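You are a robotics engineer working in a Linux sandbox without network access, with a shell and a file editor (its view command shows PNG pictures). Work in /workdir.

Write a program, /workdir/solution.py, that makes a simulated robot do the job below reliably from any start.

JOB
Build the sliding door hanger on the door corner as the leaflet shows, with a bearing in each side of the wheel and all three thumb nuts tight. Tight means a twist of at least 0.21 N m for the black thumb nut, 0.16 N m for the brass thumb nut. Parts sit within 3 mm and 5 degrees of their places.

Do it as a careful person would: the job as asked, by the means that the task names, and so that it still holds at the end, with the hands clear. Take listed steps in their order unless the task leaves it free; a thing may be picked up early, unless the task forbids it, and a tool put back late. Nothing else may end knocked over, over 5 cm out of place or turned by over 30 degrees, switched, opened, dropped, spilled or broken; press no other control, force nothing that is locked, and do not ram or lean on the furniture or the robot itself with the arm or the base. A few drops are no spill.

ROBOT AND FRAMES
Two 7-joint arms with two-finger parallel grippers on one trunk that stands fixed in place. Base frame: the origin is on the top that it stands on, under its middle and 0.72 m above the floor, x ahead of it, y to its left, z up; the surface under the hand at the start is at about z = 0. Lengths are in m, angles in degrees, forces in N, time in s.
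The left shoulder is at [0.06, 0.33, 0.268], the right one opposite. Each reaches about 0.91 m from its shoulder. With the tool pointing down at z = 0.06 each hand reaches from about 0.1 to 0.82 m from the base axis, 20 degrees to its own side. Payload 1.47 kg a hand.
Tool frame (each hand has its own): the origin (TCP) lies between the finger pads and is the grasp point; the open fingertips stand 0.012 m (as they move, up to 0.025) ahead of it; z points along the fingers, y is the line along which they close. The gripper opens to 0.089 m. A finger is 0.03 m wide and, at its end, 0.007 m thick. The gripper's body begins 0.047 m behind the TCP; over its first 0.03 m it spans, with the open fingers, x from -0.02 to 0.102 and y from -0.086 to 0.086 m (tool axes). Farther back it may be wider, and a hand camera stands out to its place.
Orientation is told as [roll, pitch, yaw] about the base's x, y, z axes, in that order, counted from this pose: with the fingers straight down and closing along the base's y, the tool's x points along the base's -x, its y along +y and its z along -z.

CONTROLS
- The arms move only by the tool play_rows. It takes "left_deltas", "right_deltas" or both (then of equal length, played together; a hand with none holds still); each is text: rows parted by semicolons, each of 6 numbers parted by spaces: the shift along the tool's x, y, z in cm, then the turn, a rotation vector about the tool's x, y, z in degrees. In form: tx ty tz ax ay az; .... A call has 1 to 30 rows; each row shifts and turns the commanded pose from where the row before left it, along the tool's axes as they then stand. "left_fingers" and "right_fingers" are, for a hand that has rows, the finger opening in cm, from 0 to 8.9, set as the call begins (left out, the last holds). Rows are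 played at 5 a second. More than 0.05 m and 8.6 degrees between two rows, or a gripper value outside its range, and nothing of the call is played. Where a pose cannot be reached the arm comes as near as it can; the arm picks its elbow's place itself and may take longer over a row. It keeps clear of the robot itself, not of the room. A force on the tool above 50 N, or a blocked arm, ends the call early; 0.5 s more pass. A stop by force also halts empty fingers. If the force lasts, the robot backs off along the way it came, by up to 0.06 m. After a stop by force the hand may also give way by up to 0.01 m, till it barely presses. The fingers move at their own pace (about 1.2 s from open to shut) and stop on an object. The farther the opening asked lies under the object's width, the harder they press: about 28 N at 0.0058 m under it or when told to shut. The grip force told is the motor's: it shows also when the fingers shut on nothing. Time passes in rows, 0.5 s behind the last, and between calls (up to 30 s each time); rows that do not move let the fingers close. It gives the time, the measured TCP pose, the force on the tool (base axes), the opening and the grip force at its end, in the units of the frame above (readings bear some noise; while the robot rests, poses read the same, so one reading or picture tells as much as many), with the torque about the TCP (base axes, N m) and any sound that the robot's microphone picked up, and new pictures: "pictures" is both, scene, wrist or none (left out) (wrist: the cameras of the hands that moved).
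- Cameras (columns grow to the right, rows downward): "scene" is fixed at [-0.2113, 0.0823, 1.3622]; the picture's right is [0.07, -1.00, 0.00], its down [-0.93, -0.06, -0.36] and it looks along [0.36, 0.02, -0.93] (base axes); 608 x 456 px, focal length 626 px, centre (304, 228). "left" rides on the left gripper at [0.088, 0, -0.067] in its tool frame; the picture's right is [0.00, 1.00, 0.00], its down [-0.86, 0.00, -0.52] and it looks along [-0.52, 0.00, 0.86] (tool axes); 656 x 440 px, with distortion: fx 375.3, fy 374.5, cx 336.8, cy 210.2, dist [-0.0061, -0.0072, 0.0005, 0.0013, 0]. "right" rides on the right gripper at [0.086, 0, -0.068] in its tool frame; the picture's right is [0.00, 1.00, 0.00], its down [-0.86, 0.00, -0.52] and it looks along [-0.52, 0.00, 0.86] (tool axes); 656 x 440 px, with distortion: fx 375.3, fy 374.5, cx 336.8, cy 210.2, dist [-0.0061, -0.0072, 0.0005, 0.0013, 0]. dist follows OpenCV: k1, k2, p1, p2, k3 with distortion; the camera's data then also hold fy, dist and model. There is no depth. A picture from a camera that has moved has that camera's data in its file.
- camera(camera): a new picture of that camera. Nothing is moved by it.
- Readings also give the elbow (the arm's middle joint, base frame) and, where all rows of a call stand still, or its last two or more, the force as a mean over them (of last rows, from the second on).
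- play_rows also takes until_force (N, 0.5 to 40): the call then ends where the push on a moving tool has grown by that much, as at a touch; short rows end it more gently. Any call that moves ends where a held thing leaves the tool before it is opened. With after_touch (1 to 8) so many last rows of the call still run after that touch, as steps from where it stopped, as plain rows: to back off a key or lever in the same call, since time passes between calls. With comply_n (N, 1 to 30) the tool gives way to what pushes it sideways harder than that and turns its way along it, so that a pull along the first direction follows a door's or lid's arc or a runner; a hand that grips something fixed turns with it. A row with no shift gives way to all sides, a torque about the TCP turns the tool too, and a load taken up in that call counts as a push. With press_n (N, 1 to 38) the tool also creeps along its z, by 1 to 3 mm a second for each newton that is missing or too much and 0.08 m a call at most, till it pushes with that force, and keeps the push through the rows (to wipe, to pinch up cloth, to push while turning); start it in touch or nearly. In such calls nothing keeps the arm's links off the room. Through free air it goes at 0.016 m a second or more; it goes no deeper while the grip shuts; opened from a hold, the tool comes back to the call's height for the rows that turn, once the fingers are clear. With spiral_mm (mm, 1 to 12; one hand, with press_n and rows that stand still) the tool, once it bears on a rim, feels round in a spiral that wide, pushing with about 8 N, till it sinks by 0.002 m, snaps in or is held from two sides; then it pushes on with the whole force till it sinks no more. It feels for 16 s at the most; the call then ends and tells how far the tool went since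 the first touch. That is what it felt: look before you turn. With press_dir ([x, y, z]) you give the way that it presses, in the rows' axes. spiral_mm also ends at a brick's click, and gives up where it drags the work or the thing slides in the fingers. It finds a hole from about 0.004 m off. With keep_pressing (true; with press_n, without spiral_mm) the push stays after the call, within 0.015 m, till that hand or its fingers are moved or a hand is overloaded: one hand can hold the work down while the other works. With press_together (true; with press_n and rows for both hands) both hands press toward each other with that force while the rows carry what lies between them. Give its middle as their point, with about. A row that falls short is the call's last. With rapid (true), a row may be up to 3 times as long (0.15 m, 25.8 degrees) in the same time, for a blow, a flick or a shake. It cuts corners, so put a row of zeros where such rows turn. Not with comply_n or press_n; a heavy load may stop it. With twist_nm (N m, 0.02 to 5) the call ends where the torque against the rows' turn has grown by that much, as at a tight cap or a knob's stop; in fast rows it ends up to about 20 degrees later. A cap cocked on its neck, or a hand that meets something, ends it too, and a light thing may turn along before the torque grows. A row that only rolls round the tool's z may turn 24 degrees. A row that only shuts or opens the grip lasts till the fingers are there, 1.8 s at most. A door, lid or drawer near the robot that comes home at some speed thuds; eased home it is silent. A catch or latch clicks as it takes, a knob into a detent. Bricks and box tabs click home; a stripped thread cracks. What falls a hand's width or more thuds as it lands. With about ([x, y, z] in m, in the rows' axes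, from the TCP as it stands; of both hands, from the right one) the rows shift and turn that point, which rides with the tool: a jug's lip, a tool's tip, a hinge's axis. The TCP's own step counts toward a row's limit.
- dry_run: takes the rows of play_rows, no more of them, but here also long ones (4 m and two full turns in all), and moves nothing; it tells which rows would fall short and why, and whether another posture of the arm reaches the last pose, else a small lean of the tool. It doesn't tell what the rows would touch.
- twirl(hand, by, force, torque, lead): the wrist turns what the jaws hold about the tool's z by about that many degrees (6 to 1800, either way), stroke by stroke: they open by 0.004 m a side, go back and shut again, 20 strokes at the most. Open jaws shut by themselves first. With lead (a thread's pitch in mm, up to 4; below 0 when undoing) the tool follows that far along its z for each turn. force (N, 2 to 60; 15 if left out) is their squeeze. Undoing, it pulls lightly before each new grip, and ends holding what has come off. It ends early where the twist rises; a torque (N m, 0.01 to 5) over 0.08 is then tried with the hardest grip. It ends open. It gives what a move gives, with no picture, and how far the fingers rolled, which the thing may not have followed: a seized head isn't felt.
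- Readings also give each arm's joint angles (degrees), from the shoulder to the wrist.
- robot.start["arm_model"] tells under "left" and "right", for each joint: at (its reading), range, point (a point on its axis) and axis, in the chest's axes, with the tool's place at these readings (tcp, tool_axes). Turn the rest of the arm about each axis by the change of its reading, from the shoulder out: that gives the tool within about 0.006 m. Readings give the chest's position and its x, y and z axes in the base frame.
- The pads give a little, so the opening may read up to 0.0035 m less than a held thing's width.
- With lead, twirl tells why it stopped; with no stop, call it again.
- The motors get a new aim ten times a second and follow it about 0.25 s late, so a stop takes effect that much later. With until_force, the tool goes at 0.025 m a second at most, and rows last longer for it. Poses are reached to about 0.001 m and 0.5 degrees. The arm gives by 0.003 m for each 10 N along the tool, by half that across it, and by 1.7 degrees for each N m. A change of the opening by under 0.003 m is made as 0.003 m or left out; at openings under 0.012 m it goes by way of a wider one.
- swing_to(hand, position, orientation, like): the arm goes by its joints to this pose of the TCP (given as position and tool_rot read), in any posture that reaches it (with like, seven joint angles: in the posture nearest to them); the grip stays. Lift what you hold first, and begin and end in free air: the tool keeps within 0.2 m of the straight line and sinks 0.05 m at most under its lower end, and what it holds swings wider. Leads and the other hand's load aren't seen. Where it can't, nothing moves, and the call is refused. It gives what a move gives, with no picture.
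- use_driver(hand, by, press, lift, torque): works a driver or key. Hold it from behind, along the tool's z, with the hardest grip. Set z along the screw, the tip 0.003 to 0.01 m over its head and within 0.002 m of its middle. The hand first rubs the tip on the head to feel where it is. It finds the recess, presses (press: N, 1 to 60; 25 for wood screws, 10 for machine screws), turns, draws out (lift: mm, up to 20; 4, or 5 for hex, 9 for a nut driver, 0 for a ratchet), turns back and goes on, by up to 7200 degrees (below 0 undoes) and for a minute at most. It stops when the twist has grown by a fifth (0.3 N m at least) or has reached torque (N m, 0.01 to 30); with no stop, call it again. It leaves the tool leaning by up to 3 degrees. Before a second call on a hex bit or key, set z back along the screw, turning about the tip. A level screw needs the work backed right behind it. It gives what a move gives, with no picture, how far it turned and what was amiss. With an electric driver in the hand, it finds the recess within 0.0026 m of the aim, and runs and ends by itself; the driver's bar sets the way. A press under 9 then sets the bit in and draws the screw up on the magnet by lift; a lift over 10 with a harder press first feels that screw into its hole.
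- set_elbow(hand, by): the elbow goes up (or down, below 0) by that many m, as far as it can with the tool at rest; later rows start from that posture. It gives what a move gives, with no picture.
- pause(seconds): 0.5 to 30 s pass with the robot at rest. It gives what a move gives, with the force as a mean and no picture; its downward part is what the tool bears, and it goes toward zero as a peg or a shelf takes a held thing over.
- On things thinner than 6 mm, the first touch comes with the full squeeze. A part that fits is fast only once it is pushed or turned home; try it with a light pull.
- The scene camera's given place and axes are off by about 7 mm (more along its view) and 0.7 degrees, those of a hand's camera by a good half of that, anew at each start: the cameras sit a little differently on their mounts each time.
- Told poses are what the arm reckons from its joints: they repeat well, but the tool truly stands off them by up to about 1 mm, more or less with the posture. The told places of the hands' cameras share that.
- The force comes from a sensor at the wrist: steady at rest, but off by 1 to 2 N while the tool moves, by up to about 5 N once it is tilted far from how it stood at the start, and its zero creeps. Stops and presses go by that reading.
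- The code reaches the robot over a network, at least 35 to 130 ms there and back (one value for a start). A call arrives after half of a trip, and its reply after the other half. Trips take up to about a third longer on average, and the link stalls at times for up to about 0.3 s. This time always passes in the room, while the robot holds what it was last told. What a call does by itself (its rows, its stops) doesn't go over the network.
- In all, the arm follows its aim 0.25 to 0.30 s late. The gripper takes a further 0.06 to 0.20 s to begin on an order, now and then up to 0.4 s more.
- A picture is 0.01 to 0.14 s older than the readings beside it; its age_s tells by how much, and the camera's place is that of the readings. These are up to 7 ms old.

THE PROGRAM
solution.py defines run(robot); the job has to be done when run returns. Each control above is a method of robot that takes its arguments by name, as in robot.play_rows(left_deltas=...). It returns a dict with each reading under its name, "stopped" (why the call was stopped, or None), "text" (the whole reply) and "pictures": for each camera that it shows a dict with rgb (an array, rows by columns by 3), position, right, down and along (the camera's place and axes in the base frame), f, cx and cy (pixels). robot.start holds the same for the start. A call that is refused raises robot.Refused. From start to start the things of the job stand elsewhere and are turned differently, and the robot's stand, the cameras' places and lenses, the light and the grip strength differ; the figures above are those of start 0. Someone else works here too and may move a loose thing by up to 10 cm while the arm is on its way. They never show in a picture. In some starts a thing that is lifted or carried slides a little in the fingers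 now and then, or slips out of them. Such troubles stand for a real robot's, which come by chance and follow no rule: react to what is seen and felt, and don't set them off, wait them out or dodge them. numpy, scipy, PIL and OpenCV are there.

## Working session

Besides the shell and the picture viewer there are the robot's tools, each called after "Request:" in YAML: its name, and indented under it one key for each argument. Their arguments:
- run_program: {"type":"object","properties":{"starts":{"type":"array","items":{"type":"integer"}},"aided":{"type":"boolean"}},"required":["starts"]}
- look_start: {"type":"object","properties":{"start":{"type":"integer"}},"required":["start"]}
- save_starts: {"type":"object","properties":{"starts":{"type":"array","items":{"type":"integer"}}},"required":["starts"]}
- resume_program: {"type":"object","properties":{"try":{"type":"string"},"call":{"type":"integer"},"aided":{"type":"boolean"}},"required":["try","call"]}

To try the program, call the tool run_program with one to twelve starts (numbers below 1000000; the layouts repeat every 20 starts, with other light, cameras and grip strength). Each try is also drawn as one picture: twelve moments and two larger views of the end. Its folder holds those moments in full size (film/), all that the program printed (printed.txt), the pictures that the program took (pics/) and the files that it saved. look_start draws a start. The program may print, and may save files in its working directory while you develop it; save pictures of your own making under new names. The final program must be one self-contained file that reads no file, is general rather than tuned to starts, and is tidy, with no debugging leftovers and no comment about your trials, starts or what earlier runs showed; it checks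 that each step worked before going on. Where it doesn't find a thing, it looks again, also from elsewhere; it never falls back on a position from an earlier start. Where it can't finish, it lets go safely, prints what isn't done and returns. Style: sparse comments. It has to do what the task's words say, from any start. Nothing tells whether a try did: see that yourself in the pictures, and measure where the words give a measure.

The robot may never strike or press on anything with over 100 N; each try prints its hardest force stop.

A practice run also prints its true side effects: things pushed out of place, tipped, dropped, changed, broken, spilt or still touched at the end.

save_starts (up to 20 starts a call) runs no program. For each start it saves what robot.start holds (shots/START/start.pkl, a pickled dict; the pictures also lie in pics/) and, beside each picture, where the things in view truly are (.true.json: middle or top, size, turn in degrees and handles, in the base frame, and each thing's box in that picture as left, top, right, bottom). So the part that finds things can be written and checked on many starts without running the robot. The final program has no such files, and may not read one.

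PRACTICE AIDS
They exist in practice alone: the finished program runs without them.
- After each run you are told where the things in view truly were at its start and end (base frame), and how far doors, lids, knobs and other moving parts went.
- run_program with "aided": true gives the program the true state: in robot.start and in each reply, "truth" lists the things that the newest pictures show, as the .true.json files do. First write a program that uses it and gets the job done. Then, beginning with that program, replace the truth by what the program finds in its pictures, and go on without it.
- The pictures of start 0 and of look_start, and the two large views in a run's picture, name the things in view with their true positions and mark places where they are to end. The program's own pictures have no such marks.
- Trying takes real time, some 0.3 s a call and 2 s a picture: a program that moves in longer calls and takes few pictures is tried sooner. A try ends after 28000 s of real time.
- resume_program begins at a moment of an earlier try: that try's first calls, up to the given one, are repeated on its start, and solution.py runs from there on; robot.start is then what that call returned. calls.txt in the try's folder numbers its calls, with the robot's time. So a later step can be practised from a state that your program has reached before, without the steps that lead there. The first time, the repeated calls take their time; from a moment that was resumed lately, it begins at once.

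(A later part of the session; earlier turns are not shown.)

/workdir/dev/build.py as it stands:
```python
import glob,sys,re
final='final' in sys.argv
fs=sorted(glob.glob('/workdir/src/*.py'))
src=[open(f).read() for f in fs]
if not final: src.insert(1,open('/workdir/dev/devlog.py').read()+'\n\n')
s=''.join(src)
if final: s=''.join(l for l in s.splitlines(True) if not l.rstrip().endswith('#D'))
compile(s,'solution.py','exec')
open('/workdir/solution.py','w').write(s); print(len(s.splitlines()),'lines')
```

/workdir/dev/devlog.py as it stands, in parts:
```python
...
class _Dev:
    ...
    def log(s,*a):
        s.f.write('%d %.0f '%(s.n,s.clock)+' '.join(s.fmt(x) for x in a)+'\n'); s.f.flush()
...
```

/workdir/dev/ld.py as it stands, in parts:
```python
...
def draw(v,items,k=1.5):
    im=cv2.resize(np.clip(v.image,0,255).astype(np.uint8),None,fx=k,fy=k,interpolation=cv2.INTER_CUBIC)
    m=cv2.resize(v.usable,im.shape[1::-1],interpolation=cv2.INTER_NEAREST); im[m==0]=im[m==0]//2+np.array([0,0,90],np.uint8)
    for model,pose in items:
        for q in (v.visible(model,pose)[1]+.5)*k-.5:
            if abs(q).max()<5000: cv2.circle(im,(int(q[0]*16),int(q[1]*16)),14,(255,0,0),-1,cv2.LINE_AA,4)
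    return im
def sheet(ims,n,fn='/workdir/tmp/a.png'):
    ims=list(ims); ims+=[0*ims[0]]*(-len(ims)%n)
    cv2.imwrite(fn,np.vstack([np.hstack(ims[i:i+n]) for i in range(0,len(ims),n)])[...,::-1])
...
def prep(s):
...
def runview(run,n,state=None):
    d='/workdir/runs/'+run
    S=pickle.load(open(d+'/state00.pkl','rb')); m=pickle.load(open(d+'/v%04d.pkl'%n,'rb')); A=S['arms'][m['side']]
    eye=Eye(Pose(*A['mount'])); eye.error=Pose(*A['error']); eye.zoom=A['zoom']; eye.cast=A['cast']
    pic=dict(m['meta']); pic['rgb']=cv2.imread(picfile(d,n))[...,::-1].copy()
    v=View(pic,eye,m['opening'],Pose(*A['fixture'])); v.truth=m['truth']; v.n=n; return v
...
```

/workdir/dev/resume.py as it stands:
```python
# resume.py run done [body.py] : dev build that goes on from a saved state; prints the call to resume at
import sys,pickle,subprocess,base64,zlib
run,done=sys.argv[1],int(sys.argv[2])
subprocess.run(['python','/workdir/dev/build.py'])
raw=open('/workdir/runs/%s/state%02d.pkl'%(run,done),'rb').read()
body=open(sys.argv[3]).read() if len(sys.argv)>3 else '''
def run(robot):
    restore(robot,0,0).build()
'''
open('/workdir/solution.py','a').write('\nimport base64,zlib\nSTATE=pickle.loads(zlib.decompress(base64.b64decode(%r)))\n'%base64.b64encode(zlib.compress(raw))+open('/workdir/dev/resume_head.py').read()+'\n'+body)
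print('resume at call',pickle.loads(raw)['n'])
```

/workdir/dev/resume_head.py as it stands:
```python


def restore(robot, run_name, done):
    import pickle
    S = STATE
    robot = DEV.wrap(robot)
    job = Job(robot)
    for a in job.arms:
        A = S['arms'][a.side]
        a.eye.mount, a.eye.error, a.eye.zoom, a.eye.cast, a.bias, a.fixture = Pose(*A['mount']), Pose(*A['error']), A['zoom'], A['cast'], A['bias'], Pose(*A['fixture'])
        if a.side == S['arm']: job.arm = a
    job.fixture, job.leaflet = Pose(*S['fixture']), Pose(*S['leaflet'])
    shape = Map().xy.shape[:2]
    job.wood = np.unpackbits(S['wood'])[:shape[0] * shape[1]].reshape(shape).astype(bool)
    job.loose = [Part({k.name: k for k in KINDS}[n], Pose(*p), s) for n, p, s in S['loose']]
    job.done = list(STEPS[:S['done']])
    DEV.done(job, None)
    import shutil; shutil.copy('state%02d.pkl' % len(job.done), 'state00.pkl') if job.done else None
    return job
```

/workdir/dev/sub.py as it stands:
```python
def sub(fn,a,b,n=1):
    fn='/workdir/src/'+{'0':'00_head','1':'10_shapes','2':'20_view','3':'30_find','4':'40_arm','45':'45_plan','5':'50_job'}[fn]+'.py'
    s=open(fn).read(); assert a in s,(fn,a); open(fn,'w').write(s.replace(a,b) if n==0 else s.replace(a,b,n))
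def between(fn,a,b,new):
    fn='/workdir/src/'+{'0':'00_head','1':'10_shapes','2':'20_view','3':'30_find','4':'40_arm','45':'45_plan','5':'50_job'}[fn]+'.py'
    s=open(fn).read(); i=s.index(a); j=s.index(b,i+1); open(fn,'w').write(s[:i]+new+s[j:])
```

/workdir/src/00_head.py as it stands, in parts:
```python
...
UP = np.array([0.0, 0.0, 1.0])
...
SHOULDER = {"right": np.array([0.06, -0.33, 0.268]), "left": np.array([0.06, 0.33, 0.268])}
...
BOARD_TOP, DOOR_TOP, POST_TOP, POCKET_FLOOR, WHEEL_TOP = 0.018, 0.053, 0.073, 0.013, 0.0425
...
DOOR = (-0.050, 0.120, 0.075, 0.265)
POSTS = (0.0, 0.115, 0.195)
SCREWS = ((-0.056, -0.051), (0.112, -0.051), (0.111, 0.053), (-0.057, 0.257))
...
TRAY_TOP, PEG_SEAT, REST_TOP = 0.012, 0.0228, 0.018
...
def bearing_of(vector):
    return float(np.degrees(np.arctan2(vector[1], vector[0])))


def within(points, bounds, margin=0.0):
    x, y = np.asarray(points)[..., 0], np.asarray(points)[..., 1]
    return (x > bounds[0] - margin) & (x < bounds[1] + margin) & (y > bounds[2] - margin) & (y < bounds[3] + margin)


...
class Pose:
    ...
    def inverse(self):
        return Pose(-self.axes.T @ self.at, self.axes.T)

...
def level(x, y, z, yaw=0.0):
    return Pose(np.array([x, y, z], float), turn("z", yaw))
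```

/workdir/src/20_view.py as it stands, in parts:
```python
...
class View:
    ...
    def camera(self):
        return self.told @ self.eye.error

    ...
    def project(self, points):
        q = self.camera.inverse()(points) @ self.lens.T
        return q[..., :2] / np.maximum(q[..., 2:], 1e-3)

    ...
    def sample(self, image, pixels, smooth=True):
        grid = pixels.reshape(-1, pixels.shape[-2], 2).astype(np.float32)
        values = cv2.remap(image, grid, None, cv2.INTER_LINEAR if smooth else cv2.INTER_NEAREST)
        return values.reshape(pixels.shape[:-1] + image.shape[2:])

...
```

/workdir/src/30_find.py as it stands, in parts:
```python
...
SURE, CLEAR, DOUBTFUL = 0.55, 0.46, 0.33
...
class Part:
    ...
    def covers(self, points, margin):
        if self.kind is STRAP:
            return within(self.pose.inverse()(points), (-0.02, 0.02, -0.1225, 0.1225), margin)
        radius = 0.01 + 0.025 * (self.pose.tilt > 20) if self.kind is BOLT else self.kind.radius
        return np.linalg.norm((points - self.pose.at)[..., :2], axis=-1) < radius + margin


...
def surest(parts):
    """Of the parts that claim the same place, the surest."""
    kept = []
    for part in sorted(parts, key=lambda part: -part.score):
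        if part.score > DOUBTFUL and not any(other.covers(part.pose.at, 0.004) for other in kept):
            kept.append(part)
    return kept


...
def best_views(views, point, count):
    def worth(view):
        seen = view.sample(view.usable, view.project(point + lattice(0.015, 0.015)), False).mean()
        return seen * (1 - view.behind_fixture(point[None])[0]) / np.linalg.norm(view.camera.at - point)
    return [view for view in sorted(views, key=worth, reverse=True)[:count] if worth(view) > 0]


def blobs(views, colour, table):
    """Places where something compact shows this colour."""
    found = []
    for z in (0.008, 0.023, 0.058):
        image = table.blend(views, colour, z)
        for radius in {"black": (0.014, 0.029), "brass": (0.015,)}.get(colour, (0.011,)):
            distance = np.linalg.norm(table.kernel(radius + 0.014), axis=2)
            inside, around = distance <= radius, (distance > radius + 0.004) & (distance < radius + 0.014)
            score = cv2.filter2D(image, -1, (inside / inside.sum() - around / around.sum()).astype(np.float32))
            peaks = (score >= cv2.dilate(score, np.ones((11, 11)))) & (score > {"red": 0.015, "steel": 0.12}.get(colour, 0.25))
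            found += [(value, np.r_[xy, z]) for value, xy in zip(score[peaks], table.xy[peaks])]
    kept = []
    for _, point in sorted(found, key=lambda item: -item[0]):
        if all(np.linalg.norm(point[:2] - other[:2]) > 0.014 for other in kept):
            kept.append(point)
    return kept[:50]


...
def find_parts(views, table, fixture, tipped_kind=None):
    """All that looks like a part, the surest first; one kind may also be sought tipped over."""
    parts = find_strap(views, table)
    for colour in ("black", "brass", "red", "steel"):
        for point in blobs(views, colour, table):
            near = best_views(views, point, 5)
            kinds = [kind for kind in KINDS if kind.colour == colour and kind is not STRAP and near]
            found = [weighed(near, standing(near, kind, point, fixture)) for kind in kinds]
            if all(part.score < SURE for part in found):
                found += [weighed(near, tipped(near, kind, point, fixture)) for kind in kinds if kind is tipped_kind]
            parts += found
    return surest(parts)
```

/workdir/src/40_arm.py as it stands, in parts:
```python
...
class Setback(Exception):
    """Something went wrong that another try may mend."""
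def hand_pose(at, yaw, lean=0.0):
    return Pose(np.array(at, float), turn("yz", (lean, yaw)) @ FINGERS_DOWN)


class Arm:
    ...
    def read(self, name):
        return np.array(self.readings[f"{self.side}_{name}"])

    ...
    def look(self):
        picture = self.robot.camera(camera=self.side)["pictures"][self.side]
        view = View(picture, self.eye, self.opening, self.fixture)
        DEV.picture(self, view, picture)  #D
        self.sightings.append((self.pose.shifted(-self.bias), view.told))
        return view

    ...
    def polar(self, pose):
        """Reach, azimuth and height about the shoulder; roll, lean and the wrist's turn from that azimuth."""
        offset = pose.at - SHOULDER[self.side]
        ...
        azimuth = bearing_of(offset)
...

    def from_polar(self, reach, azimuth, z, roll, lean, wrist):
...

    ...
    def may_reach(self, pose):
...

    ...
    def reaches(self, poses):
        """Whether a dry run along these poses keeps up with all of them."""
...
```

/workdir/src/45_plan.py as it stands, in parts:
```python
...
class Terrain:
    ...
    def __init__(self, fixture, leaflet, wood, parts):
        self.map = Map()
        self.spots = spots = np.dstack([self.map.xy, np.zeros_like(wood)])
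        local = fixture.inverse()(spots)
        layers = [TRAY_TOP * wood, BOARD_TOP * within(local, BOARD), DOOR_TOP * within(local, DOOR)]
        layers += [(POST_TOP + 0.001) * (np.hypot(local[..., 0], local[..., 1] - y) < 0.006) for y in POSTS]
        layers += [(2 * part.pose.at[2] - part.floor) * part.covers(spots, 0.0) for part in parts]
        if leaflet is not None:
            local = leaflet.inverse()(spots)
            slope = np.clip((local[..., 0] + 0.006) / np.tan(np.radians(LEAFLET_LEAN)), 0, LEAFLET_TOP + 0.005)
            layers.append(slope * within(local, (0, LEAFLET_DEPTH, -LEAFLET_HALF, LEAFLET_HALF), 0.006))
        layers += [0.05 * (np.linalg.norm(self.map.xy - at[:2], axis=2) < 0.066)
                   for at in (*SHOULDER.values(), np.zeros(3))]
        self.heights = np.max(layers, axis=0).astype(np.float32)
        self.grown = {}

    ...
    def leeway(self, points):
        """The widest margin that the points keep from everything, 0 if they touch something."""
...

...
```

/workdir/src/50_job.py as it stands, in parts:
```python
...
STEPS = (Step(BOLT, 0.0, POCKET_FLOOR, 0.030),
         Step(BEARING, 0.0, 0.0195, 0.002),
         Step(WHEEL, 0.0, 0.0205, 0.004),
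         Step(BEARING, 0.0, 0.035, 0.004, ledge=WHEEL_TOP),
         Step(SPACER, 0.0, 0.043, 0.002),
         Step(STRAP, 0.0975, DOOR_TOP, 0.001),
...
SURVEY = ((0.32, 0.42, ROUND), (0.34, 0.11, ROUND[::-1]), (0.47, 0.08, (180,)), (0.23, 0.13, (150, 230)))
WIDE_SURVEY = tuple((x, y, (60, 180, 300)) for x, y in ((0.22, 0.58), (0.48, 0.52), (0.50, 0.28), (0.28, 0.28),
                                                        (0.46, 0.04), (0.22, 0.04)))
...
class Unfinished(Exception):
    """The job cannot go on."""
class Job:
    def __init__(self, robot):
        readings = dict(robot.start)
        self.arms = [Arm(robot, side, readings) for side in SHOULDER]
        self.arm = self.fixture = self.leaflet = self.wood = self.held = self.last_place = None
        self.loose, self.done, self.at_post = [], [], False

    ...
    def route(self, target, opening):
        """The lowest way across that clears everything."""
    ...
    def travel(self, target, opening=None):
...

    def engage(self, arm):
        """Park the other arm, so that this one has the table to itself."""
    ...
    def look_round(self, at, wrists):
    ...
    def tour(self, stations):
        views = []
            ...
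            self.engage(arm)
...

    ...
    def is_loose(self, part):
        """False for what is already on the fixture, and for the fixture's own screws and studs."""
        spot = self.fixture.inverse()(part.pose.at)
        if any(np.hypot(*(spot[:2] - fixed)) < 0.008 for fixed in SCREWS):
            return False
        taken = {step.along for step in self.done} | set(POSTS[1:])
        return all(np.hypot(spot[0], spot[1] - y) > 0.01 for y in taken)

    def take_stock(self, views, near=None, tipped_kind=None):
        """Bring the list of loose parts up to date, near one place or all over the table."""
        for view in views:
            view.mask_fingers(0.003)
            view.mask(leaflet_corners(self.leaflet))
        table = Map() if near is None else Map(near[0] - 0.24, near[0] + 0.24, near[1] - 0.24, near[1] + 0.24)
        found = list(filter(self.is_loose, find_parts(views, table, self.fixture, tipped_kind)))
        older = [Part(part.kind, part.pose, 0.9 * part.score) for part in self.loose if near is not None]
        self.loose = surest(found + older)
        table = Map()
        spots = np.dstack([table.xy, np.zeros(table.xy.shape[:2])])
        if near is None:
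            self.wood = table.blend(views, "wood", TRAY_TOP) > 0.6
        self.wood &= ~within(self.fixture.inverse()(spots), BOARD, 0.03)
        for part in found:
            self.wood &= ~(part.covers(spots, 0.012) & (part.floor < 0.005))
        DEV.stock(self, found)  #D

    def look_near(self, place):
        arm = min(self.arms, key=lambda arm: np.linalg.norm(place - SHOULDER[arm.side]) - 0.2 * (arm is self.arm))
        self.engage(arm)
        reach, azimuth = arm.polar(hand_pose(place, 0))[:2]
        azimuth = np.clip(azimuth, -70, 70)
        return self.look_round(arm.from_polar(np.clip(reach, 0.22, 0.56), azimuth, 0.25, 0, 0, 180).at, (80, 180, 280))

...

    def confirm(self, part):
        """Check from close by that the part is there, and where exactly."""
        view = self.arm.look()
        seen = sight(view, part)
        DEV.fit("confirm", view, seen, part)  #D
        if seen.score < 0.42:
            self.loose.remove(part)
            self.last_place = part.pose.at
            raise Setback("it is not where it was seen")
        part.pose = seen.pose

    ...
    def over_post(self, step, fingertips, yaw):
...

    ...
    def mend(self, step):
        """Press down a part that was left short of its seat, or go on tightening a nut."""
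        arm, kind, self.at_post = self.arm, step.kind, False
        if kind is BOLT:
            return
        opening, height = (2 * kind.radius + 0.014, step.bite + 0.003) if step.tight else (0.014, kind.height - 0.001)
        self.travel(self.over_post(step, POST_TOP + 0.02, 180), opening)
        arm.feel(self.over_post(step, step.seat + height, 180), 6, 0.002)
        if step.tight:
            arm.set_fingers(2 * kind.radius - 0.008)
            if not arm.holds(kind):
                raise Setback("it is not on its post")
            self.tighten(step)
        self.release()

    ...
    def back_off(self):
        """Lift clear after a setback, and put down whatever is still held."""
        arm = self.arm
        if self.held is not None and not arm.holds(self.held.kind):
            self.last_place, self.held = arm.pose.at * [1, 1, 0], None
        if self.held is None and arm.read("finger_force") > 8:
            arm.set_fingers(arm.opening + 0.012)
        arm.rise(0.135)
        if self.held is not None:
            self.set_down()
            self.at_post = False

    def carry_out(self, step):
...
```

```bash
cd /workdir && d=$(ls -d runs/* | tail -1); grep -v " cmd " $d/log.txt | cut -c1-190
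```

```text
2 0 DONE 3 None real 5
10 325 stock [('spacer', [0.49, -0.277, 0.005], 0, 0.71), ('strap', [0.213, -0.064, 0.021], 1, 0.66), ('black thumb nut', [0.175, 0.129, 0.018], 0, 0.48), ('spacer', [0.234, 0.021, 0.017], 0
11 325 dry right [0.2812 -0.1125 0.1600] [0.0000 0.0000 305.8] every row is in reach
14 333 dry right [0.3097 -0.0672 0.1600] [0.0000 0.0000 258.9] every row is in reach
17 336 dry right [0.3619 -0.0553 0.1600] [0.0000 0.0000 218.0] every row is in reach
20 339 dry right [0.4073 -0.0838 0.1600] [0.0000 0.0000 180.0] every row is in reach
23 343 dry right [0.4192 -0.1360 0.1600] [0.0000 0.0000 142.0] every row is in reach
26 346 dry right [0.3907 -0.1814 0.1600] [0.0000 0.0000 101.1] every row is in reach
29 349 dry right [0.3384 -0.1933 0.1600] [0.0000 0.0000 54.2] every row is in reach
31 353 stock [('strap', [0.212, -0.064, 0.021], 1, 0.7), ('spacer', [0.49, -0.277, 0.005], 0, 0.68), ('black thumb nut', [0.175, 0.129, 0.018], 0, 0.48)]
77 430 stock [('black thumb nut', [0.154, 0.349, 0.006], 0, 0.83), ('black thumb nut', [0.167, 0.142, 0.006], 0, 0.82), ('brass thumb nut', [0.487, 0.306, 0.006], 0, 0.8), ('spacer', [0.49, 
80 466 dry right [0.2628 -0.6799 0.0359] [0.0000 50.0 329.9] every row is in reach
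80 466 grasp bearing [0.2629 -0.6672 0.0085] right -90.0 50 0.0000 0.0330 cost 136.0 [0, 0]
82 473 confirm bearing v82 score 0.04 moved [-1.7, 5.0, 0.0] tilt 51.4 err [ -90.9 -539.2  -65.5] tilt 31
82 473 SETBACK bearing it is not where it was seen
90 490 stock [('axle bolt', [0.125, -0.689, 0.043], 0, 0.36)]
91 490 dry right [0.2798 -0.5993 0.1600] [0.0000 0.0000 306.8] every row is in reach
94 496 dry right [0.3228 -0.6311 0.1600] [0.0000 0.0000 259.9] every row is in reach
97 500 dry right [0.3308 -0.6841 0.1600] [0.0000 0.0000 218.6] every row is in reach
100 503 dry right [0.2989 -0.7272 0.1600] [0.0000 0.0000 180.0] every row is in reach
103 506 dry right [0.2460 -0.7351 0.1600] [0.0000 0.0000 141.4] every row is in reach
106 510 dry right [0.2029 -0.7033 0.1600] [0.0000 0.0000 100.1] every row is in reach
109 513 dry right [0.1949 -0.6503 0.1600] [0.0000 0.0000 53.2] every row is in reach
111 516 stock []
117 553 stock [('spacer', [0.639, -0.456, 0.017], 0, 0.37)]
118 553 dry right [0.4727 -0.6128 0.1600] [0.0000 0.0000 309.3] every row is in reach
121 561 dry right [0.5238 -0.6290 0.1600] [0.0000 0.0000 262.7] every row is in reach
124 564 dry right [0.5485 -0.6766 0.1600] [0.0000 0.0000 220.3] every row is in reach
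127 567 dry right [0.5323 -0.7277 0.1600] [0.0000 0.0000 180.0] every row is in reach
130 571 dry right [0.4847 -0.7523 0.1600] [0.0000 0.0000 139.7] every row is in reach
133 574 dry right [0.4336 -0.7361 0.1600] [0.0000 0.0000 97.3] every row is in reach
136 577 dry right [0.4090 -0.6886 0.1600] [0.0000 0.0000 50.7] every row is in reach
138 580 stock [('spacer', [0.712, -0.542, 0.006], 0, 0.37), ('spacer', [0.639, -0.456, 0.017], 0, 0.37), ('bearing', [0.359, -0.932, 0.025], 40, 0.35), ('bearing', [0.642, -0.85, 0.013], 65,
184 677 stock [('black thumb nut', [0.154, 0.349, 0.006], 0, 0.83), ('black thumb nut', [0.167, 0.143, 0.006], 0, 0.82), ('brass thumb nut', [0.487, 0.306, 0.006], 0, 0.78), ('spacer', [0.49
192 722 stock [('strap', [0.359, -0.691, 0.081], 1, 0.37)]
193 722 dry right [0.1919 -0.6047 0.1600] [0.0000 0.0000 305.7] every row is in reach
196 729 dry right [0.2255 -0.6465 0.1600] [0.0000 0.0000 258.7] every row is in reach
199 732 dry right [0.2197 -0.6997 0.1600] [0.0000 0.0000 217.9] every row is in reach
202 736 dry right [0.1780 -0.7333 0.1600] [0.0000 0.0000 180.0] every row is in reach
205 739 dry right [0.1247 -0.7275 0.1600] [0.0000 0.0000 142.1] every row is in reach
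208 742 dry right [0.0911 -0.6858 0.1600] [0.0000 0.0000 101.3] every row is in reach
211 746 dry right [0.0969 -0.6325 0.1600] [0.0000 0.0000 54.3] every row is in reach
213 749 stock []
219 786 stock []
220 786 dry right [0.3678 -0.6200 0.1600] [0.0000 0.0000 308.3] every row is in reach
223 793 dry right [0.4153 -0.6448 0.1600] [0.0000 0.0000 261.5] every row is in reach
226 796 dry right [0.4314 -0.6959 0.1600] [0.0000 0.0000 219.6] every row is in reach
229 799 dry right [0.4066 -0.7434 0.1600] [0.0000 0.0000 180.0] every row is in reach
232 802 dry right [0.3555 -0.7595 0.1600] [0.0000 0.0000 140.4] every row is in reach
235 806 dry right [0.3080 -0.7347 0.1600] [0.0000 0.0000 98.5] every row is in reach
238 809 dry right [0.2919 -0.6836 0.1600] [0.0000 0.0000 51.7] every row is in reach
240 812 stock [('bearing', [0.434, -0.942, 0.024], 57, 0.37)]
248 858 stock [('brass thumb nut', [0.487, 0.307, 0.006], 0, 0.83)]
249 858 dry left [0.6210 0.4590 0.1600] [0.0000 0.0000 310.1] every row is in reach
252 865 dry left [0.6671 0.4862 0.1600] [0.0000 0.0000 263.6] every row is in reach
255 868 dry left [0.7190 0.4728 0.1600] [0.0000 0.0000 220.8] every row is in reach
258 871 dry left [0.7328 0.3748 0.1600] [0.0000 0.0000 139.2] every row is in reach
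259 874 SETBACK bearing stopped in row 7 (left hand): the force on the tool passed its limit at 62 N (the readings are from after the stop); the commanded pose is now the measured one
260 877 SETBACK bearing the left hand fell short of its aim
268 888 stock [('axle bolt', [0.585, -0.709, 0.03], 0, 0.33)]
269 888 dry right [0.4505 -0.8739 0.1600] [0.0000 0.0000 310.8] every row is in reach
272 895 dry right [0.3661 -0.9255 0.1600] [0.0000 0.0000 49.2] every row is in reach
275 905 stock [('axle bolt', [0.585, -0.709, 0.03], 0, 0.33)]
321 1003 stock [('black thumb nut', [0.167, 0.142, 0.006], 0, 0.82), ('black thumb nut', [0.154, 0.349, 0.006], 0, 0.8), ('brass thumb nut', [0.487, 0.306, 0.006], 0, 0.8), ('brass washer', 
329 1042 stock [('strap', [0.51, -0.716, 0.098], 5, 0.35)]
330 1042 dry right [0.3325 -0.6499 0.1600] [0.0000 0.0000 308.2] every row is in reach
333 1047 dry right [0.3770 -0.6797 0.1600] [0.0000 0.0000 261.5] every row is in reach
336 1051 dry right [0.3874 -0.7322 0.1600] [0.0000 0.0000 219.5] every row is in reach
339 1054 dry right [0.3576 -0.7768 0.1600] [0.0000 0.0000 180.0] every row is in reach
342 1057 dry right [0.3050 -0.7871 0.1600] [0.0000 0.0000 140.5] every row is in reach
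345 1060 dry right [0.2605 -0.7573 0.1600] [0.0000 0.0000 98.5] every row is in reach
348 1064 dry right [0.2502 -0.7047 0.1600] [0.0000 0.0000 51.8] every row is in reach
350 1067 stock []
356 1103 stock [('spacer', [0.626, -0.464, 0.017], 0, 0.34)]
357 1103 dry right [0.3812 -0.6450 0.1600] [0.0000 0.0000 308.7] every row is in reach
360 1109 dry right [0.4284 -0.6704 0.1600] [0.0000 0.0000 262.0] every row is in reach
363 1112 dry right [0.4439 -0.7217 0.1600] [0.0000 0.0000 219.8] every row is in reach
366 1115 dry right [0.4185 -0.7689 0.1600] [0.0000 0.0000 180.0] every row is in reach
369 1118 dry right [0.3672 -0.7843 0.1600] [0.0000 0.0000 140.2] every row is in reach
372 1121 dry right [0.3200 -0.7590 0.1600] [0.0000 0.0000 98.0] every row is in reach
375 1124 dry right [0.3046 -0.7077 0.1600] [0.0000 0.0000 51.3] every row is in reach
377 1127 stock [('spacer', [0.626, -0.464, 0.017], 0, 0.34)]
383 1163 stock [('strap', [0.484, -0.713, 0.06], 9, 0.34)]
384 1163 dry right [0.2920 -0.6571 0.1600] [0.0000 0.0000 307.9] every row is in reach
387 1169 dry right [0.3335 -0.6910 0.1600] [0.0000 0.0000 261.1] every row is in reach
390 1172 dry right [0.3388 -0.7443 0.1600] [0.0000 0.0000 219.3] every row is in reach
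393 1175 dry right [0.3049 -0.7858 0.1600] [0.0000 0.0000 180.0] every row is in reach
396 1178 dry right [0.2516 -0.7912 0.1600] [0.0000 0.0000 140.7] every row is in reach
399 1181 dry right [0.2101 -0.7573 0.1600] [0.0000 0.0000 98.9] every row is in reach
402 1184 dry right [0.2048 -0.7040 0.1600] [0.0000 0.0000 52.1] every row is in reach
404 1187 stock []
489 1374 stock [('brass thumb nut', [0.487, 0.307, 0.006], 0, 0.8), ('spacer', [0.49, -0.277, 0.005], 0, 0.79), ('brass washer', [0.302, 0.211, 0.024], 0, 0.77), ('black thumb nut', [0.154, 
497 1419 stock [('strap', [0.488, -0.712, 0.098], 7, 0.36)]
498 1419 dry right [0.3032 -0.6430 0.1600] [0.0000 0.0000 307.8] every row is in reach
501 1424 dry right [0.3461 -0.6751 0.1600] [0.0000 0.0000 261.0] every row is in reach
504 1427 dry right [0.3537 -0.7282 0.1600] [0.0000 0.0000 219.3] every row is in reach
507 1430 dry right [0.3216 -0.7710 0.1600] [0.0000 0.0000 180.0] every row is in reach
510 1433 dry right [0.2686 -0.7787 0.1600] [0.0000 0.0000 140.7] every row is in reach
513 1436 dry right [0.2257 -0.7466 0.1600] [0.0000 0.0000 99.0] every row is in reach
516 1440 dry right [0.2181 -0.6935 0.1600] [0.0000 0.0000 52.2] every row is in reach
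518 1443 stock []
526 1488 stock [('brass thumb nut', [0.487, 0.307, 0.006], 0, 0.84)]
527 1488 dry left [0.6051 0.4844 0.1600] [0.0000 0.0000 310.0] every row is in reach
530 1494 dry left [0.6499 0.5138 0.1600] [0.0000 0.0000 263.5] every row is in reach
533 1497 dry left [0.7024 0.5030 0.1600] [0.0000 0.0000 220.7] every row is in reach
536 1500 dry left [0.7318 0.4582 0.1600] [0.0000 0.0000 180.0] every row is in reach
537 1503 SETBACK bearing stopped in row 7 (left hand): the force on the tool passed its limit at 63 N (the readings are from after the stop); the commanded pose is now the measured one
538 1508 SETBACK bearing the left hand fell short of its aim
584 1571 stock [('brass thumb nut', [0.487, 0.307, 0.006], 0, 0.82), ('black thumb nut', [0.154, 0.349, 0.006], 0, 0.82), ('black thumb nut', [0.167, 0.143, 0.006], 0, 0.81), ('brass washer'
584 1571 SETBACK bearing no hand can get at it
591 1612 stock []
592 1612 dry right [0.4815 -0.6108 0.1600] [0.0000 0.0000 309.4] every row is in reach
595 1619 dry right [0.5328 -0.6262 0.1600] [0.0000 0.0000 262.8] every row is in reach
598 1622 dry right [0.5581 -0.6734 0.1600] [0.0000 0.0000 220.3] every row is in reach
601 1626 dry right [0.5427 -0.7247 0.1600] [0.0000 0.0000 180.0] every row is in reach
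604 1629 dry right [0.4955 -0.7501 0.1600] [0.0000 0.0000 139.7] every row is in reach
607 1632 dry right [0.4442 -0.7346 0.1600] [0.0000 0.0000 97.2] every row is in reach
610 1635 dry right [0.4188 -0.6874 0.1600] [0.0000 0.0000 50.6] every row is in reach
612 1638 stock []
618 1675 stock [('strap', [0.466, -0.713, 0.099], 6, 0.37)]
619 1675 dry right [0.2942 -0.6483 0.1600] [0.0000 0.0000 307.8] every row is in reach
622 1680 dry right [0.3363 -0.6816 0.1600] [0.0000 0.0000 261.0] every row is in reach
625 1684 dry right [0.3425 -0.7348 0.1600] [0.0000 0.0000 219.2] every row is in reach
628 1687 dry right [0.3092 -0.7768 0.1600] [0.0000 0.0000 180.0] every row is in reach
631 1690 dry right [0.2560 -0.7830 0.1600] [0.0000 0.0000 140.8] every row is in reach
634 1693 dry right [0.2140 -0.7498 0.1600] [0.0000 0.0000 99.0] every row is in reach
637 1696 dry right [0.2078 -0.6966 0.1600] [0.0000 0.0000 52.2] every row is in reach
639 1699 stock []
647 1747 stock [('brass thumb nut', [0.487, 0.307, 0.006], 0, 0.82), ('axle bolt', [0.66, 0.698, 0.043], 0, 0.35)]
648 1747 dry left [0.6598 0.4829 0.1600] [0.0000 0.0000 310.4] every row is in reach
651 1753 dry left [0.7051 0.5114 0.1600] [0.0000 0.0000 264.0] every row is in reach
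654 1756 dry left [0.7288 0.3735 0.1600] [0.0000 0.0000 96.0] every row is in reach
655 1760 SETBACK bearing stopped in row 14 (left hand): the force on the tool passed its limit at 60 N (the readings are from after the stop); the commanded pose is now the measured one
656 1766 SETBACK bearing the left hand fell short of its aim
702 1829 stock [('brass thumb nut', [0.487, 0.307, 0.006], 0, 0.83), ('black thumb nut', [0.154, 0.349, 0.006], 0, 0.83), ('black thumb nut', [0.167, 0.142, 0.006], 0, 0.8), ('spacer', [0.49
703 1829 dry right [0.1582 -0.6575 0.0334] [0.0000 0.0000 163.4] every row is in reach
703 1829 grasp bearing [0.1582 -0.6665 0.0093] right 90.1 0 -0.0090 0.0330 cost 178.3 [0, 0]
705 1866 confirm bearing v705 score 0.04 moved [0.9, 5.4, 0.0] tilt 51.3 err [-192.9 -538.2  -64.6] tilt 31
705 1866 SETBACK bearing it is not where it was seen
```

```bash
cd /workdir && grep " cmd " runs/024_start149/log.txt | grep "passed its limit" | cut -c1-150; grep "^77 \|^184 \|^702 " runs/024_start149/log.txt | grep -o "('bearing[^)]*)" ; python - <<'E'
exec(open('/workdir/dev/ld.py').read())
ims=[cv2.resize(draw(runview('024_start149',n),[],1),(492,330)) for n in (82,257,10,25)]
sheet(ims,2)
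E
```

```text
259 874  cmd l play_rows {'left_deltas': 16, 'left_fingers': 8.9} [0.7108 0.4822 0.1534] [4.2, 1.9, -142.4] F [-1.4, 0.1, -1.3] o 0.0887 0.1000 j [-17
537 1503  cmd l play_rows {'left_deltas': 9, 'left_fingers': 8.9} [0.7056 0.5057 0.1532] [3.1, 2.6, -148.3] F [-2.1, -0.2, -2.2] o 0.0887 0.0000 j [-1
655 1760  cmd l play_rows {'left_deltas': 28, 'left_fingers': 8.9} [0.7064 0.4894 0.1566] [5.2, 3.7, -151.6] F [-0.5, 1.5, 0.5] o 0.0887 0.0000 j [-21
('bearing', [0.263, -0.667, 0.008], 51, 0.47)
('bearing', [0.479, -0.683, 0.011], 54, 0.41)
('bearing', [0.712, 0.447, 0.006], 82, 0.38)
('bearing', [0.656, 0.452, 0.024], 39, 0.34)
('bearing', [0.676, 0.417, 0.01], 85, 0.34)
('bearing', [0.158, -0.666, 0.01], 51, 0.43)
('bearing', [0.362, -0.69, 0.01], 51, 0.35)
('bearing', [0.677, 0.417, 0.009], 84, 0.35)
('bearing', [0.393, -0.714, 0.011], 44, 0.34)
('bearing', [0.158, -0.667, 0.009], 51, 0.51)
('bearing', [0.018, -0.716, 0.009], 46, 0.44)
('bearing', [0.618, -0.715, 0.008], 42, 0.44)
('bearing', [0.588, -0.715, 0.008], 42, 0.41)
('bearing', [0.399, -0.725, 0.009], 46, 0.39)
('bearing', [0.516, -0.679, 0.017], 53, 0.38)
('bearing', [0.102, -0.665, 0.01], 51, 0.37)
('bearing', [0.687, 0.473, 0.016], 90, 0.35)
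('bearing', [0.676, 0.417, 0.009], 85, 0.35)
('bearing', [0.489, -0.68, 0.016], 52, 0.34)
('bearing', [0.401, -0.688, 0.008], 49, 0.34)
('bearing', [0.655, 0.452, 0.025], 39, 0.33)
```

View /workdir/tmp/a.png

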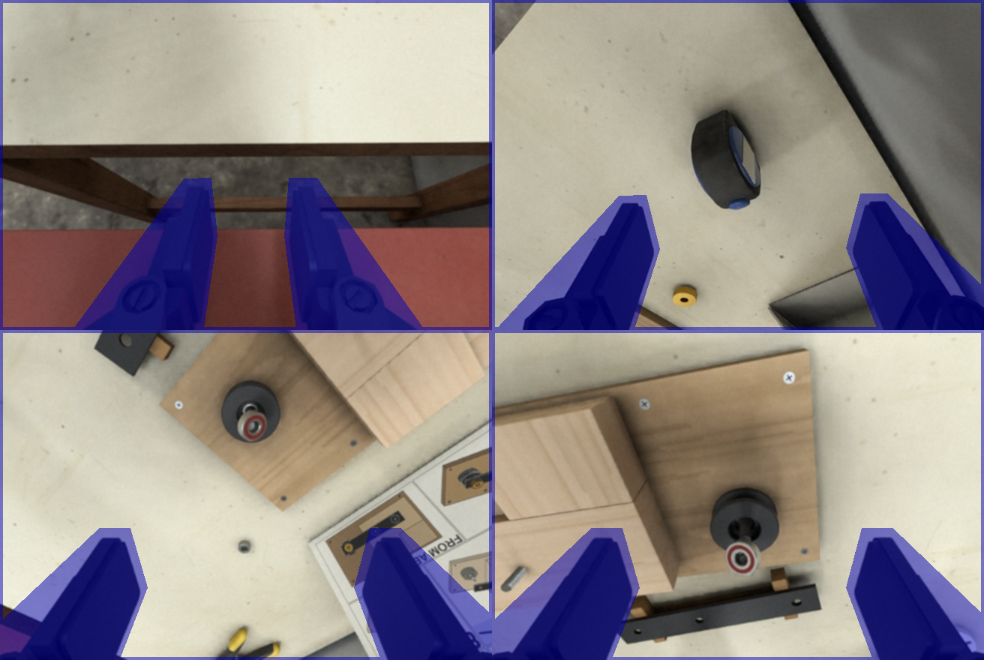

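```bash
cd /workdir && cat > tmp/e5.py <<'E'
exec(open('/workdir/dev/ld.py').read())
ims=[]
for s in range(100,120):
    vs,f,L=prep(s)
    c=0.006; g=np.stack(np.meshgrid(np.arange(-0.5,0.6,c),np.arange(-0.8,1.0,c),indexing='ij'),-1)[::-1,::-1]
    P=f(np.dstack([g,np.zeros(g.shape[:2])])); tot=np.zeros(g.shape[:2]+(3,)); w=np.zeros(g.shape[:2])+1e-6
    for v in vs:
        px=v.project(P); ok=(v.sample(v.usable,px,False)>0)*(v.camera.inverse()(P)[...,2]>0.05)/np.linalg.norm(P-v.camera.at,axis=2)**6
        tot+=v.sample(v.image,px)*ok[...,None]; w+=ok
    im=np.clip(tot/w[...,None],0,255).astype(np.uint8).copy()
    for x in (0.4,0.5): im[int((0.6-x)/c),::6]=(255,0,0)
    for y in (-0.6,-0.5,0.7,0.8): im[::6,int((1.0-y)/c)]=(255,0,0)
    cv2.putText(im,'%d %.2f %.2f %.0f'%(s,*f.at[:2],f.yaw),(2,175),0,0.4,(0,0,255),1); ims.append(im)
sheet(ims,4)
E
python tmp/e5.py
```

```text
(no output)
```

View /workdir/tmp/a.png

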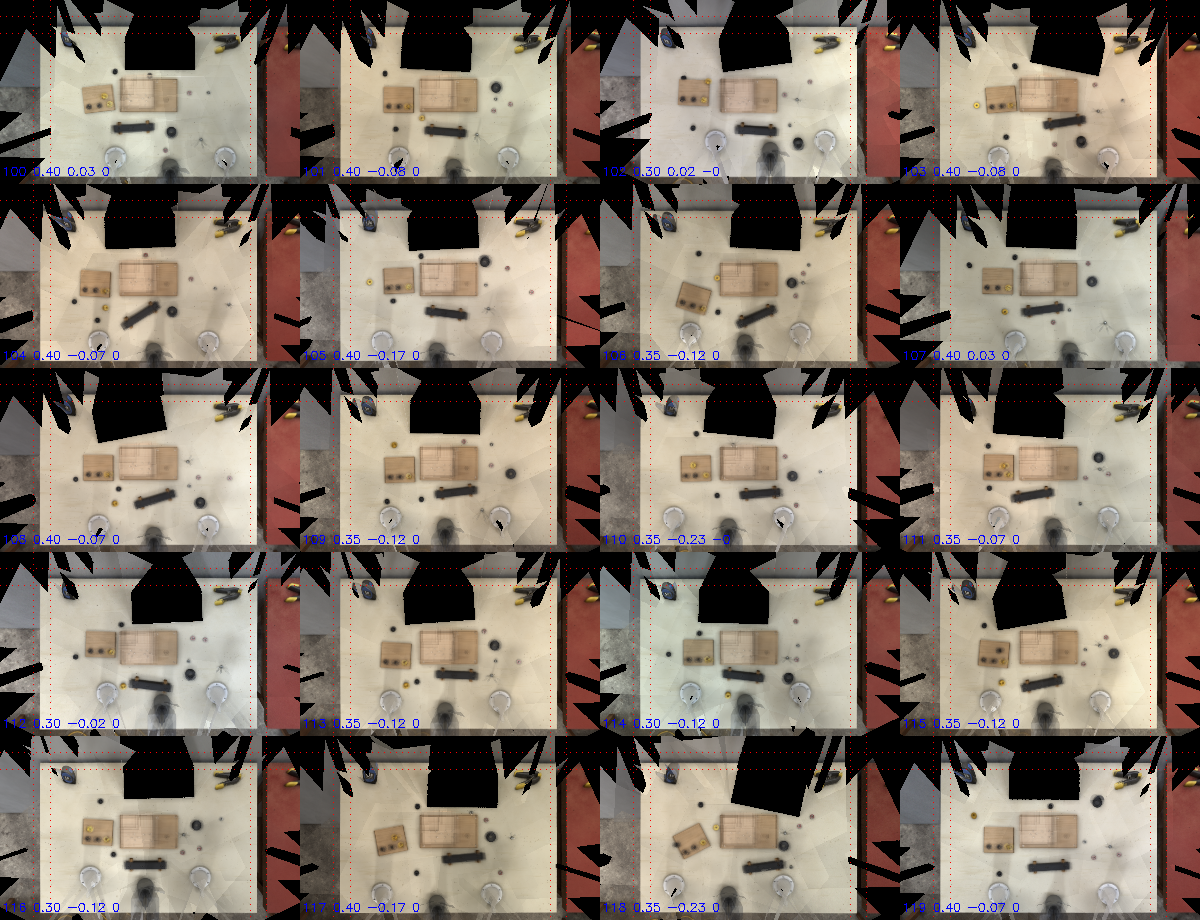

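```bash
cd /workdir && python - <<'E'
exec(open('/workdir/dev/sub.py').read())
sub('0','''POSTS = (0.0''','''BENCH, WALL = (-0.45, 0.29, -0.525, 0.745), 0.43
POSTS = (0.0''')
sub('45','''        layers += [(POST_TOP''','''        layers += [1.0 * (local[..., 0] > WALL), TRAY_TOP * ~within(local, BENCH)]
        layers += [(POST_TOP''')
sub('3','''        for point in blobs(views, colour, table):
            near = best_views(views, point, 5)
''','''        for point in [point for point in blobs(views, colour, table) if within(fixture.inverse()(point), BENCH)][:40]:
            near = best_views(views, point, 5)
''')
sub('3','return kept[:50]','return kept')
sub('5','''        if any(np.hypot(*(spot[:2] - fixed)) < 0.008 for fixed in SCREWS):
''','''        if not within(spot, BENCH) or any(np.hypot(*(spot[:2] - fixed)) < 0.008 for fixed in SCREWS):
''')
sub('5','''        older = [Part(part.kind, part.pose, 0.9 * part.score) for part in self.loose if near is not None]
''','''        older = [replace(part, score=part.score * (0.9 if np.linalg.norm(part.pose.at - near) < 0.15 else 1.0))
                 for part in self.loose if near is not None]
''')
between('5','    def look_near(','    def confirm(','''    def clear_of_leaflet(self, place):
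        return np.array([min(place[0], self.fixture.at[0] + 0.18), place[1], 0.0])

    def look_near(self, place):
        arm = min(self.arms, key=lambda arm: np.linalg.norm(place - SHOULDER[arm.side]) - 0.2 * (arm is self.arm))
        self.engage(arm)
        reach, azimuth = arm.polar(hand_pose(self.clear_of_leaflet(place), 0))[:2]
        station = arm.from_polar(np.clip(reach, 0.22, 0.56), np.clip(azimuth, -70, 70), 0.25, 0, 0, 180)
        return self.look_round(station.at, (80, 180, 280))

    def look_slantwise(self, place):
        """Views from all sides, which also show a part that stands on its edge."""
        arm, terrain, views, place = self.arm, self.terrain(), [], self.clear_of_leaflet(place)
        for wrist in range(315, 44, -45):
            pose = hand_pose(place + UP * 0.16, bearing_of(place - SHOULDER[arm.side]) + wrist) @ level(0.07, 0, 0)
            if (arm.may_reach(pose) and terrain.leeway(pose(self.body(0.089))) >= 0.016
                    and arm.reaches(self.route(pose, 0.089))):
                self.travel(pose, 0.089)
                views.append(arm.look())
        return views

    def known(self, kind, least=CLEAR):
        """The loose parts of this kind, the surest first, but for those that twice proved not to be there."""
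        def refuted(part):
            return sum(other.kind is kind and other.covers(part.pose.at, 0.0) for other in self.missed) > 1
        parts = [part for part in self.loose if part.kind is kind and part.score > least and not refuted(part)]
        return sorted(parts, key=lambda part: -part.score)

    def inspect(self, place, kind):
        """Look over a place, and harder if a part of this kind is still missing."""
        views = self.look_near(place)
        self.take_stock(views, place)
        if len(self.known(kind)) < sum(step.kind is kind for step in STEPS[len(self.done):]):
            self.take_stock(views + self.look_slantwise(place), place, kind)

    def locate(self, kind):
        """The likeliest loose part of this kind; the search widens until one is seen clearly."""
        place, self.last_place = self.last_place, None
        if place is not None:
            self.inspect(place, kind)
        for stations in (None, SURVEY, WIDE_SURVEY):
            if stations and not self.known(kind):
                self.take_stock(self.tour(stations), tipped_kind=kind)
            for part in self.known(kind, DOUBTFUL)[:3]:
                if not self.known(kind):
                    self.inspect(part.pose.at, kind)
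        if not self.known(kind):
            raise Unfinished(f"no {kind.name} was found")
        return self.known(kind)[0]

''')
sub('5','''            self.loose.remove(part)
            self.last_place = part.pose.at
            raise Setback("it is not where''','''            self.loose.remove(part)
            self.missed.append(part)
            self.last_place = part.pose.at
            raise Setback("it is not where''')
sub('5','''self.loose, self.done, self.at_post = [], [], False''','''self.loose, self.missed, self.done, self.at_post = [], [], [], False''')
sub('5','''            self.last_place, self.held = arm.pose.at * [1, 1, 0], None
''','''            self.last_place, self.held = arm.pose.at * [1, 1, 0], None
            self.at_post = np.linalg.norm(self.last_place - self.fixture([0, STEPS[len(self.done)].along, 0])) < 0.05
''')
sub('5','''self.over_post(step, POST_TOP + 0.02, 180)''','''self.over_post(step, POST_TOP + 0.045, 180)''')
E
cat > dev/tail.sh <<'E'
#!/bin/bash
# tail.sh [width] [run] : short log of the newest run
d=${2:-$(ls -d /workdir/runs/* | tail -1)}
grep -v " cmd \| dry \| entry .* 0 under" $d/log.txt | sed 's/ err .*//; s/; the commanded.*//' | cut -c1-${1:-130} | tail -${N:-30}
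E
chmod +x dev/tail.sh
cat > tmp/b2.py <<'E'
def run(robot):
    job=restore(robot,0,0)
    kind=STEPS[len(job.done)].kind
    job.held=job.known(kind,0)[0]; job.loose.remove(job.held)
    job.carry_out(STEPS[len(job.done)])
E
python dev/resume.py 021_start149 3 tmp/b2.py
```

```text
1616 lines
resume at call 159
```

Request:
resume_program:
  try: "021_start149"
  call: 178
  aided: true

```text
start 149: the program ran to its end; ended at 342 s after 8 calls; force stops 0; side effects: none; picture: runs/025_start149/film.png
truly, at the start (base frame, m): axle bolt middle [0.099, -0.22, 0.03], turned -177.0 degrees; ball bearing middle [0.508, -0.11, 0.004], turned 70.0 degrees; ball bearing middle [0.366, -0.274, 0.004], turned -5.0 degrees; grooved wheel middle [0.316, -0.393, 0.011], turned -106.0 degrees; steel spacer middle [0.49, -0.277, 0.005], turned -30.0 degrees; hanger strap middle [0.213, -0.064, 0.021], turned -83.0 degrees; black washer middle [0.298, 0.331, 0.024], turned -88.0 degrees; black washer middle [0.3, 0.271, 0.024], turned -88.0 degrees; brass washer middle [0.302, 0.211, 0.024], turned -88.0 degrees; black thumb nut middle [0.166, 0.143, 0.006], turned -172.0 degrees; black thumb nut middle [0.154, 0.349, 0.006], turned -23.0 degrees; brass thumb nut middle [0.486, 0.307, 0.006], turned 75.0 degrees; leaflet middle [0.651, 0.002, 0.133], turned -91.0 degrees; strap rest middle [0.213, -0.064, 0.009], turned -83.0 degrees; washer board middle [0.34, 0.272, 0.014], turned -88.0 degrees
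truly, at the end (base frame, m): axle bolt middle [0.35, -0.125, 0.044], turned 90.0 degrees; ball bearing middle [0.35, -0.125, 0.039], turned -5.0 degrees; grooved wheel middle [0.35, -0.125, 0.031], turned -95.0 degrees; hanger strap middle [0.213, -0.064, 0.021], turned -83.0 degrees; black washer middle [0.298, 0.331, 0.024], turned -88.0 degrees; black washer middle [0.3, 0.271, 0.024], turned -88.0 degrees; brass washer middle [0.302, 0.211, 0.024], turned -88.0 degrees; black thumb nut middle [0.166, 0.143, 0.006], turned -172.0 degrees; black thumb nut middle [0.154, 0.349, 0.006], turned -23.0 degrees; brass thumb nut middle [0.486, 0.307, 0.006], turned 75.0 degrees; strap rest middle [0.213, -0.064, 0.009], turned -83.0 degrees; leaflet middle [0.651, 0.002, 0.133], turned -91.0 degrees; washer board middle [0.34, 0.272, 0.014], turned -88.0 degrees; tape measure middle [0.68, 0.45, 0.033], turned -101.0 degrees
```

```bash
cd /workdir && dev/tail.sh
```

```text
2 0 DONE 3 None real 12
8 342 seated bearing v8 score 0.65 moved [0.2, 0.1, 0.9] tilt 0.0
8 342 DONE 4 bearing real 28
```

```bash
cd /workdir && cat > tmp/b2.py <<'E'
def run(robot):
    job=restore(robot,0,0)
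    kind=STEPS[len(job.done)].kind
    job.loose=[p for p in job.loose if p.kind is not kind]
    job.last_place=job.arm.pose.at*[1,1,0]
    job.done.append(STEPS[1]); job.done.append(STEPS[2])
    real=job.carry_out
    job.done=job.done[:1]
    job.inspect(job.last_place,kind); job.last_place=None
    job.loose=[p for p in job.loose if p.kind is not kind or p.pose.tilt>30]
    job.carry_out(STEPS[len(job.done)])
E
python dev/resume.py 021_start159 1 tmp/b2.py
```

```text
1616 lines
resume at call 90
```

Request:
resume_program:
  try: "021_start159"
  call: 124
  aided: true

```text
start 159: the program ran to its end; ended at 357 s after 72 calls; force stops 0; side effects: none; picture: runs/026_start159/film.png
truly, at the start (base frame, m): axle bolt middle [0.337, -0.339, 0.03], turned 113.0 degrees; ball bearing middle [0.289, -0.392, 0.004], turned -112.0 degrees; ball bearing middle [0.273, -0.241, 0.004], turned 6.0 degrees; grooved wheel middle [0.599, -0.262, 0.011], turned 90.0 degrees; steel spacer middle [0.366, -0.185, 0.005], turned 41.0 degrees; hanger strap middle [0.223, 0.028, 0.021], turned -87.0 degrees; black washer middle [0.336, 0.389, 0.024], turned -90.0 degrees; black washer middle [0.335, 0.329, 0.024], turned -90.0 degrees; brass washer middle [0.335, 0.269, 0.024], turned -90.0 degrees; black thumb nut middle [0.176, 0.326, 0.006], turned 103.0 degrees; black thumb nut middle [0.574, 0.02, 0.006], turned 121.0 degrees; brass thumb nut middle [0.516, 0.478, 0.006], turned 162.0 degrees; washer board middle [0.375, 0.329, 0.014], turned -90.0 degrees; strap rest middle [0.223, 0.027, 0.009], turned -87.0 degrees; leaflet middle [0.714, 0.056, 0.133], turned -90.0 degrees
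truly, at the end (base frame, m): axle bolt middle [0.4, -0.075, 0.044], turned 150.0 degrees; ball bearing middle [0.401, -0.075, 0.024], turned -177.0 degrees; ball bearing middle [0.273, -0.241, 0.004], turned 6.0 degrees; grooved wheel middle [0.599, -0.262, 0.011], turned 90.0 degrees; steel spacer middle [0.366, -0.185, 0.005], turned 41.0 degrees; hanger strap middle [0.223, 0.028, 0.021], turned -87.0 degrees; black washer middle [0.336, 0.389, 0.024], turned -90.0 degrees; black washer middle [0.335, 0.329, 0.024], turned -90.0 degrees; brass washer middle [0.335, 0.269, 0.024], turned -90.0 degrees; black thumb nut middle [0.176, 0.326, 0.006], turned 103.0 degrees; black thumb nut middle [0.574, 0.02, 0.006], turned 121.0 degrees; brass thumb nut middle [0.516, 0.478, 0.006], turned 162.0 degrees; strap rest middle [0.223, 0.027, 0.009], turned -87.0 degrees; leaflet middle [0.714, 0.056, 0.133], turned -90.0 degrees; washer board middle [0.375, 0.329, 0.014], turned -90.0 degrees; tape measure middle [0.73, 0.5, 0.033], turned -101.0 degrees
```

```bash
cd /workdir && dev/tail.sh 170
```

```text
2 0 DONE 1 None real 12
8 235 stock [('spacer', [0.366, -0.185, 0.004], 0, 0.81), ('bearing', [0.272, -0.241, 0.004], 0, 0.76), ('black thumb nut', [0.574, 0.02, 0.006], 0, 0.69), ('strap', [0.2
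29 261 stock [('bearing', [0.272, -0.241, 0.005], 0, 0.83), ('spacer', [0.366, -0.185, 0.005], 0, 0.81), ('strap', [0.222, 0.028, 0.02], 1, 0.71), ('bearing', [0.397, -0.
30 261 grasp bearing [0.3974 -0.1754 0.0132] right -145.6 0 0.0000 0.0400 cost 117.2 [0, 0]
32 279 confirm bearing v32 score 0.60 moved [-0.3, -0.2, -0.1] tilt 89.6
34 281 confirm bearing v34 score 0.69 moved [-0.3, -0.3, -0.0] tilt 89.8
41 297 held bearing v41 score 0.69 moved [-0.4, 0.1, -0.0] tilt 89.6
53 319 stock [('spacer', [0.366, -0.185, 0.005], 0, 0.86), ('bearing', [0.435, -0.196, 0.004], 0, 0.86), ('bearing', [0.272, -0.241, 0.003], 0, 0.78), ('wheel', [0.599, -
54 319 grasp bearing [0.4348 -0.1965 0.0036] right 200 0 0.0000 0.0400 cost 7.5 [0, 0]
56 328 confirm bearing v56 score 0.90 moved [-0.7, -0.2, 0.2] tilt 0.0
58 329 confirm bearing v58 score 0.84 moved [0.0, -0.0, 0.2] tilt 0.0
63 338 held bearing v63 score 0.83 moved [-0.6, 0.1, -0.1] tilt 0.4
65 340 held bearing v65 score 0.87 moved [0.1, 0.0, -0.1] tilt 0.2
69 354 lower bearing short 0.0004 off [-0.0005 -0.0001]
72 357 seated bearing v72 score 0.59 moved [0.4, 0.1, 0.5] tilt 0.0
72 357 DONE 2 bearing real 150
```

```bash
cd /workdir && python dev/build.py && cat > dev/sum.sh <<'E'
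#!/bin/bash
# sum.sh runprefix : one block per start
for d in /workdir/runs/$1*; do echo "== $(basename $d) $(grep DONE $d/log.txt | tail -1) pecks: $(grep ' entry ' $d/log.txt | awk '{for(i=4;i<NF;i++) if($(i+1)=="under"){n=$i; k=$4" "$5}; if(n<p||k!=q){if(p>2)printf "%s:%d ",q,p}; p=n; q=k} END{if(p>2)printf "%s:%d",q,p}')"; grep -h 'SETBACK\|spiral [^a]' $d/log.txt | grep -v ' cmd ' | sed 's/; the commanded.*//; s/stopped in row [0-9]* //' | cut -c1-${2:-110} | head -${N:-8}; done
E
```

```text
1616 lines
```

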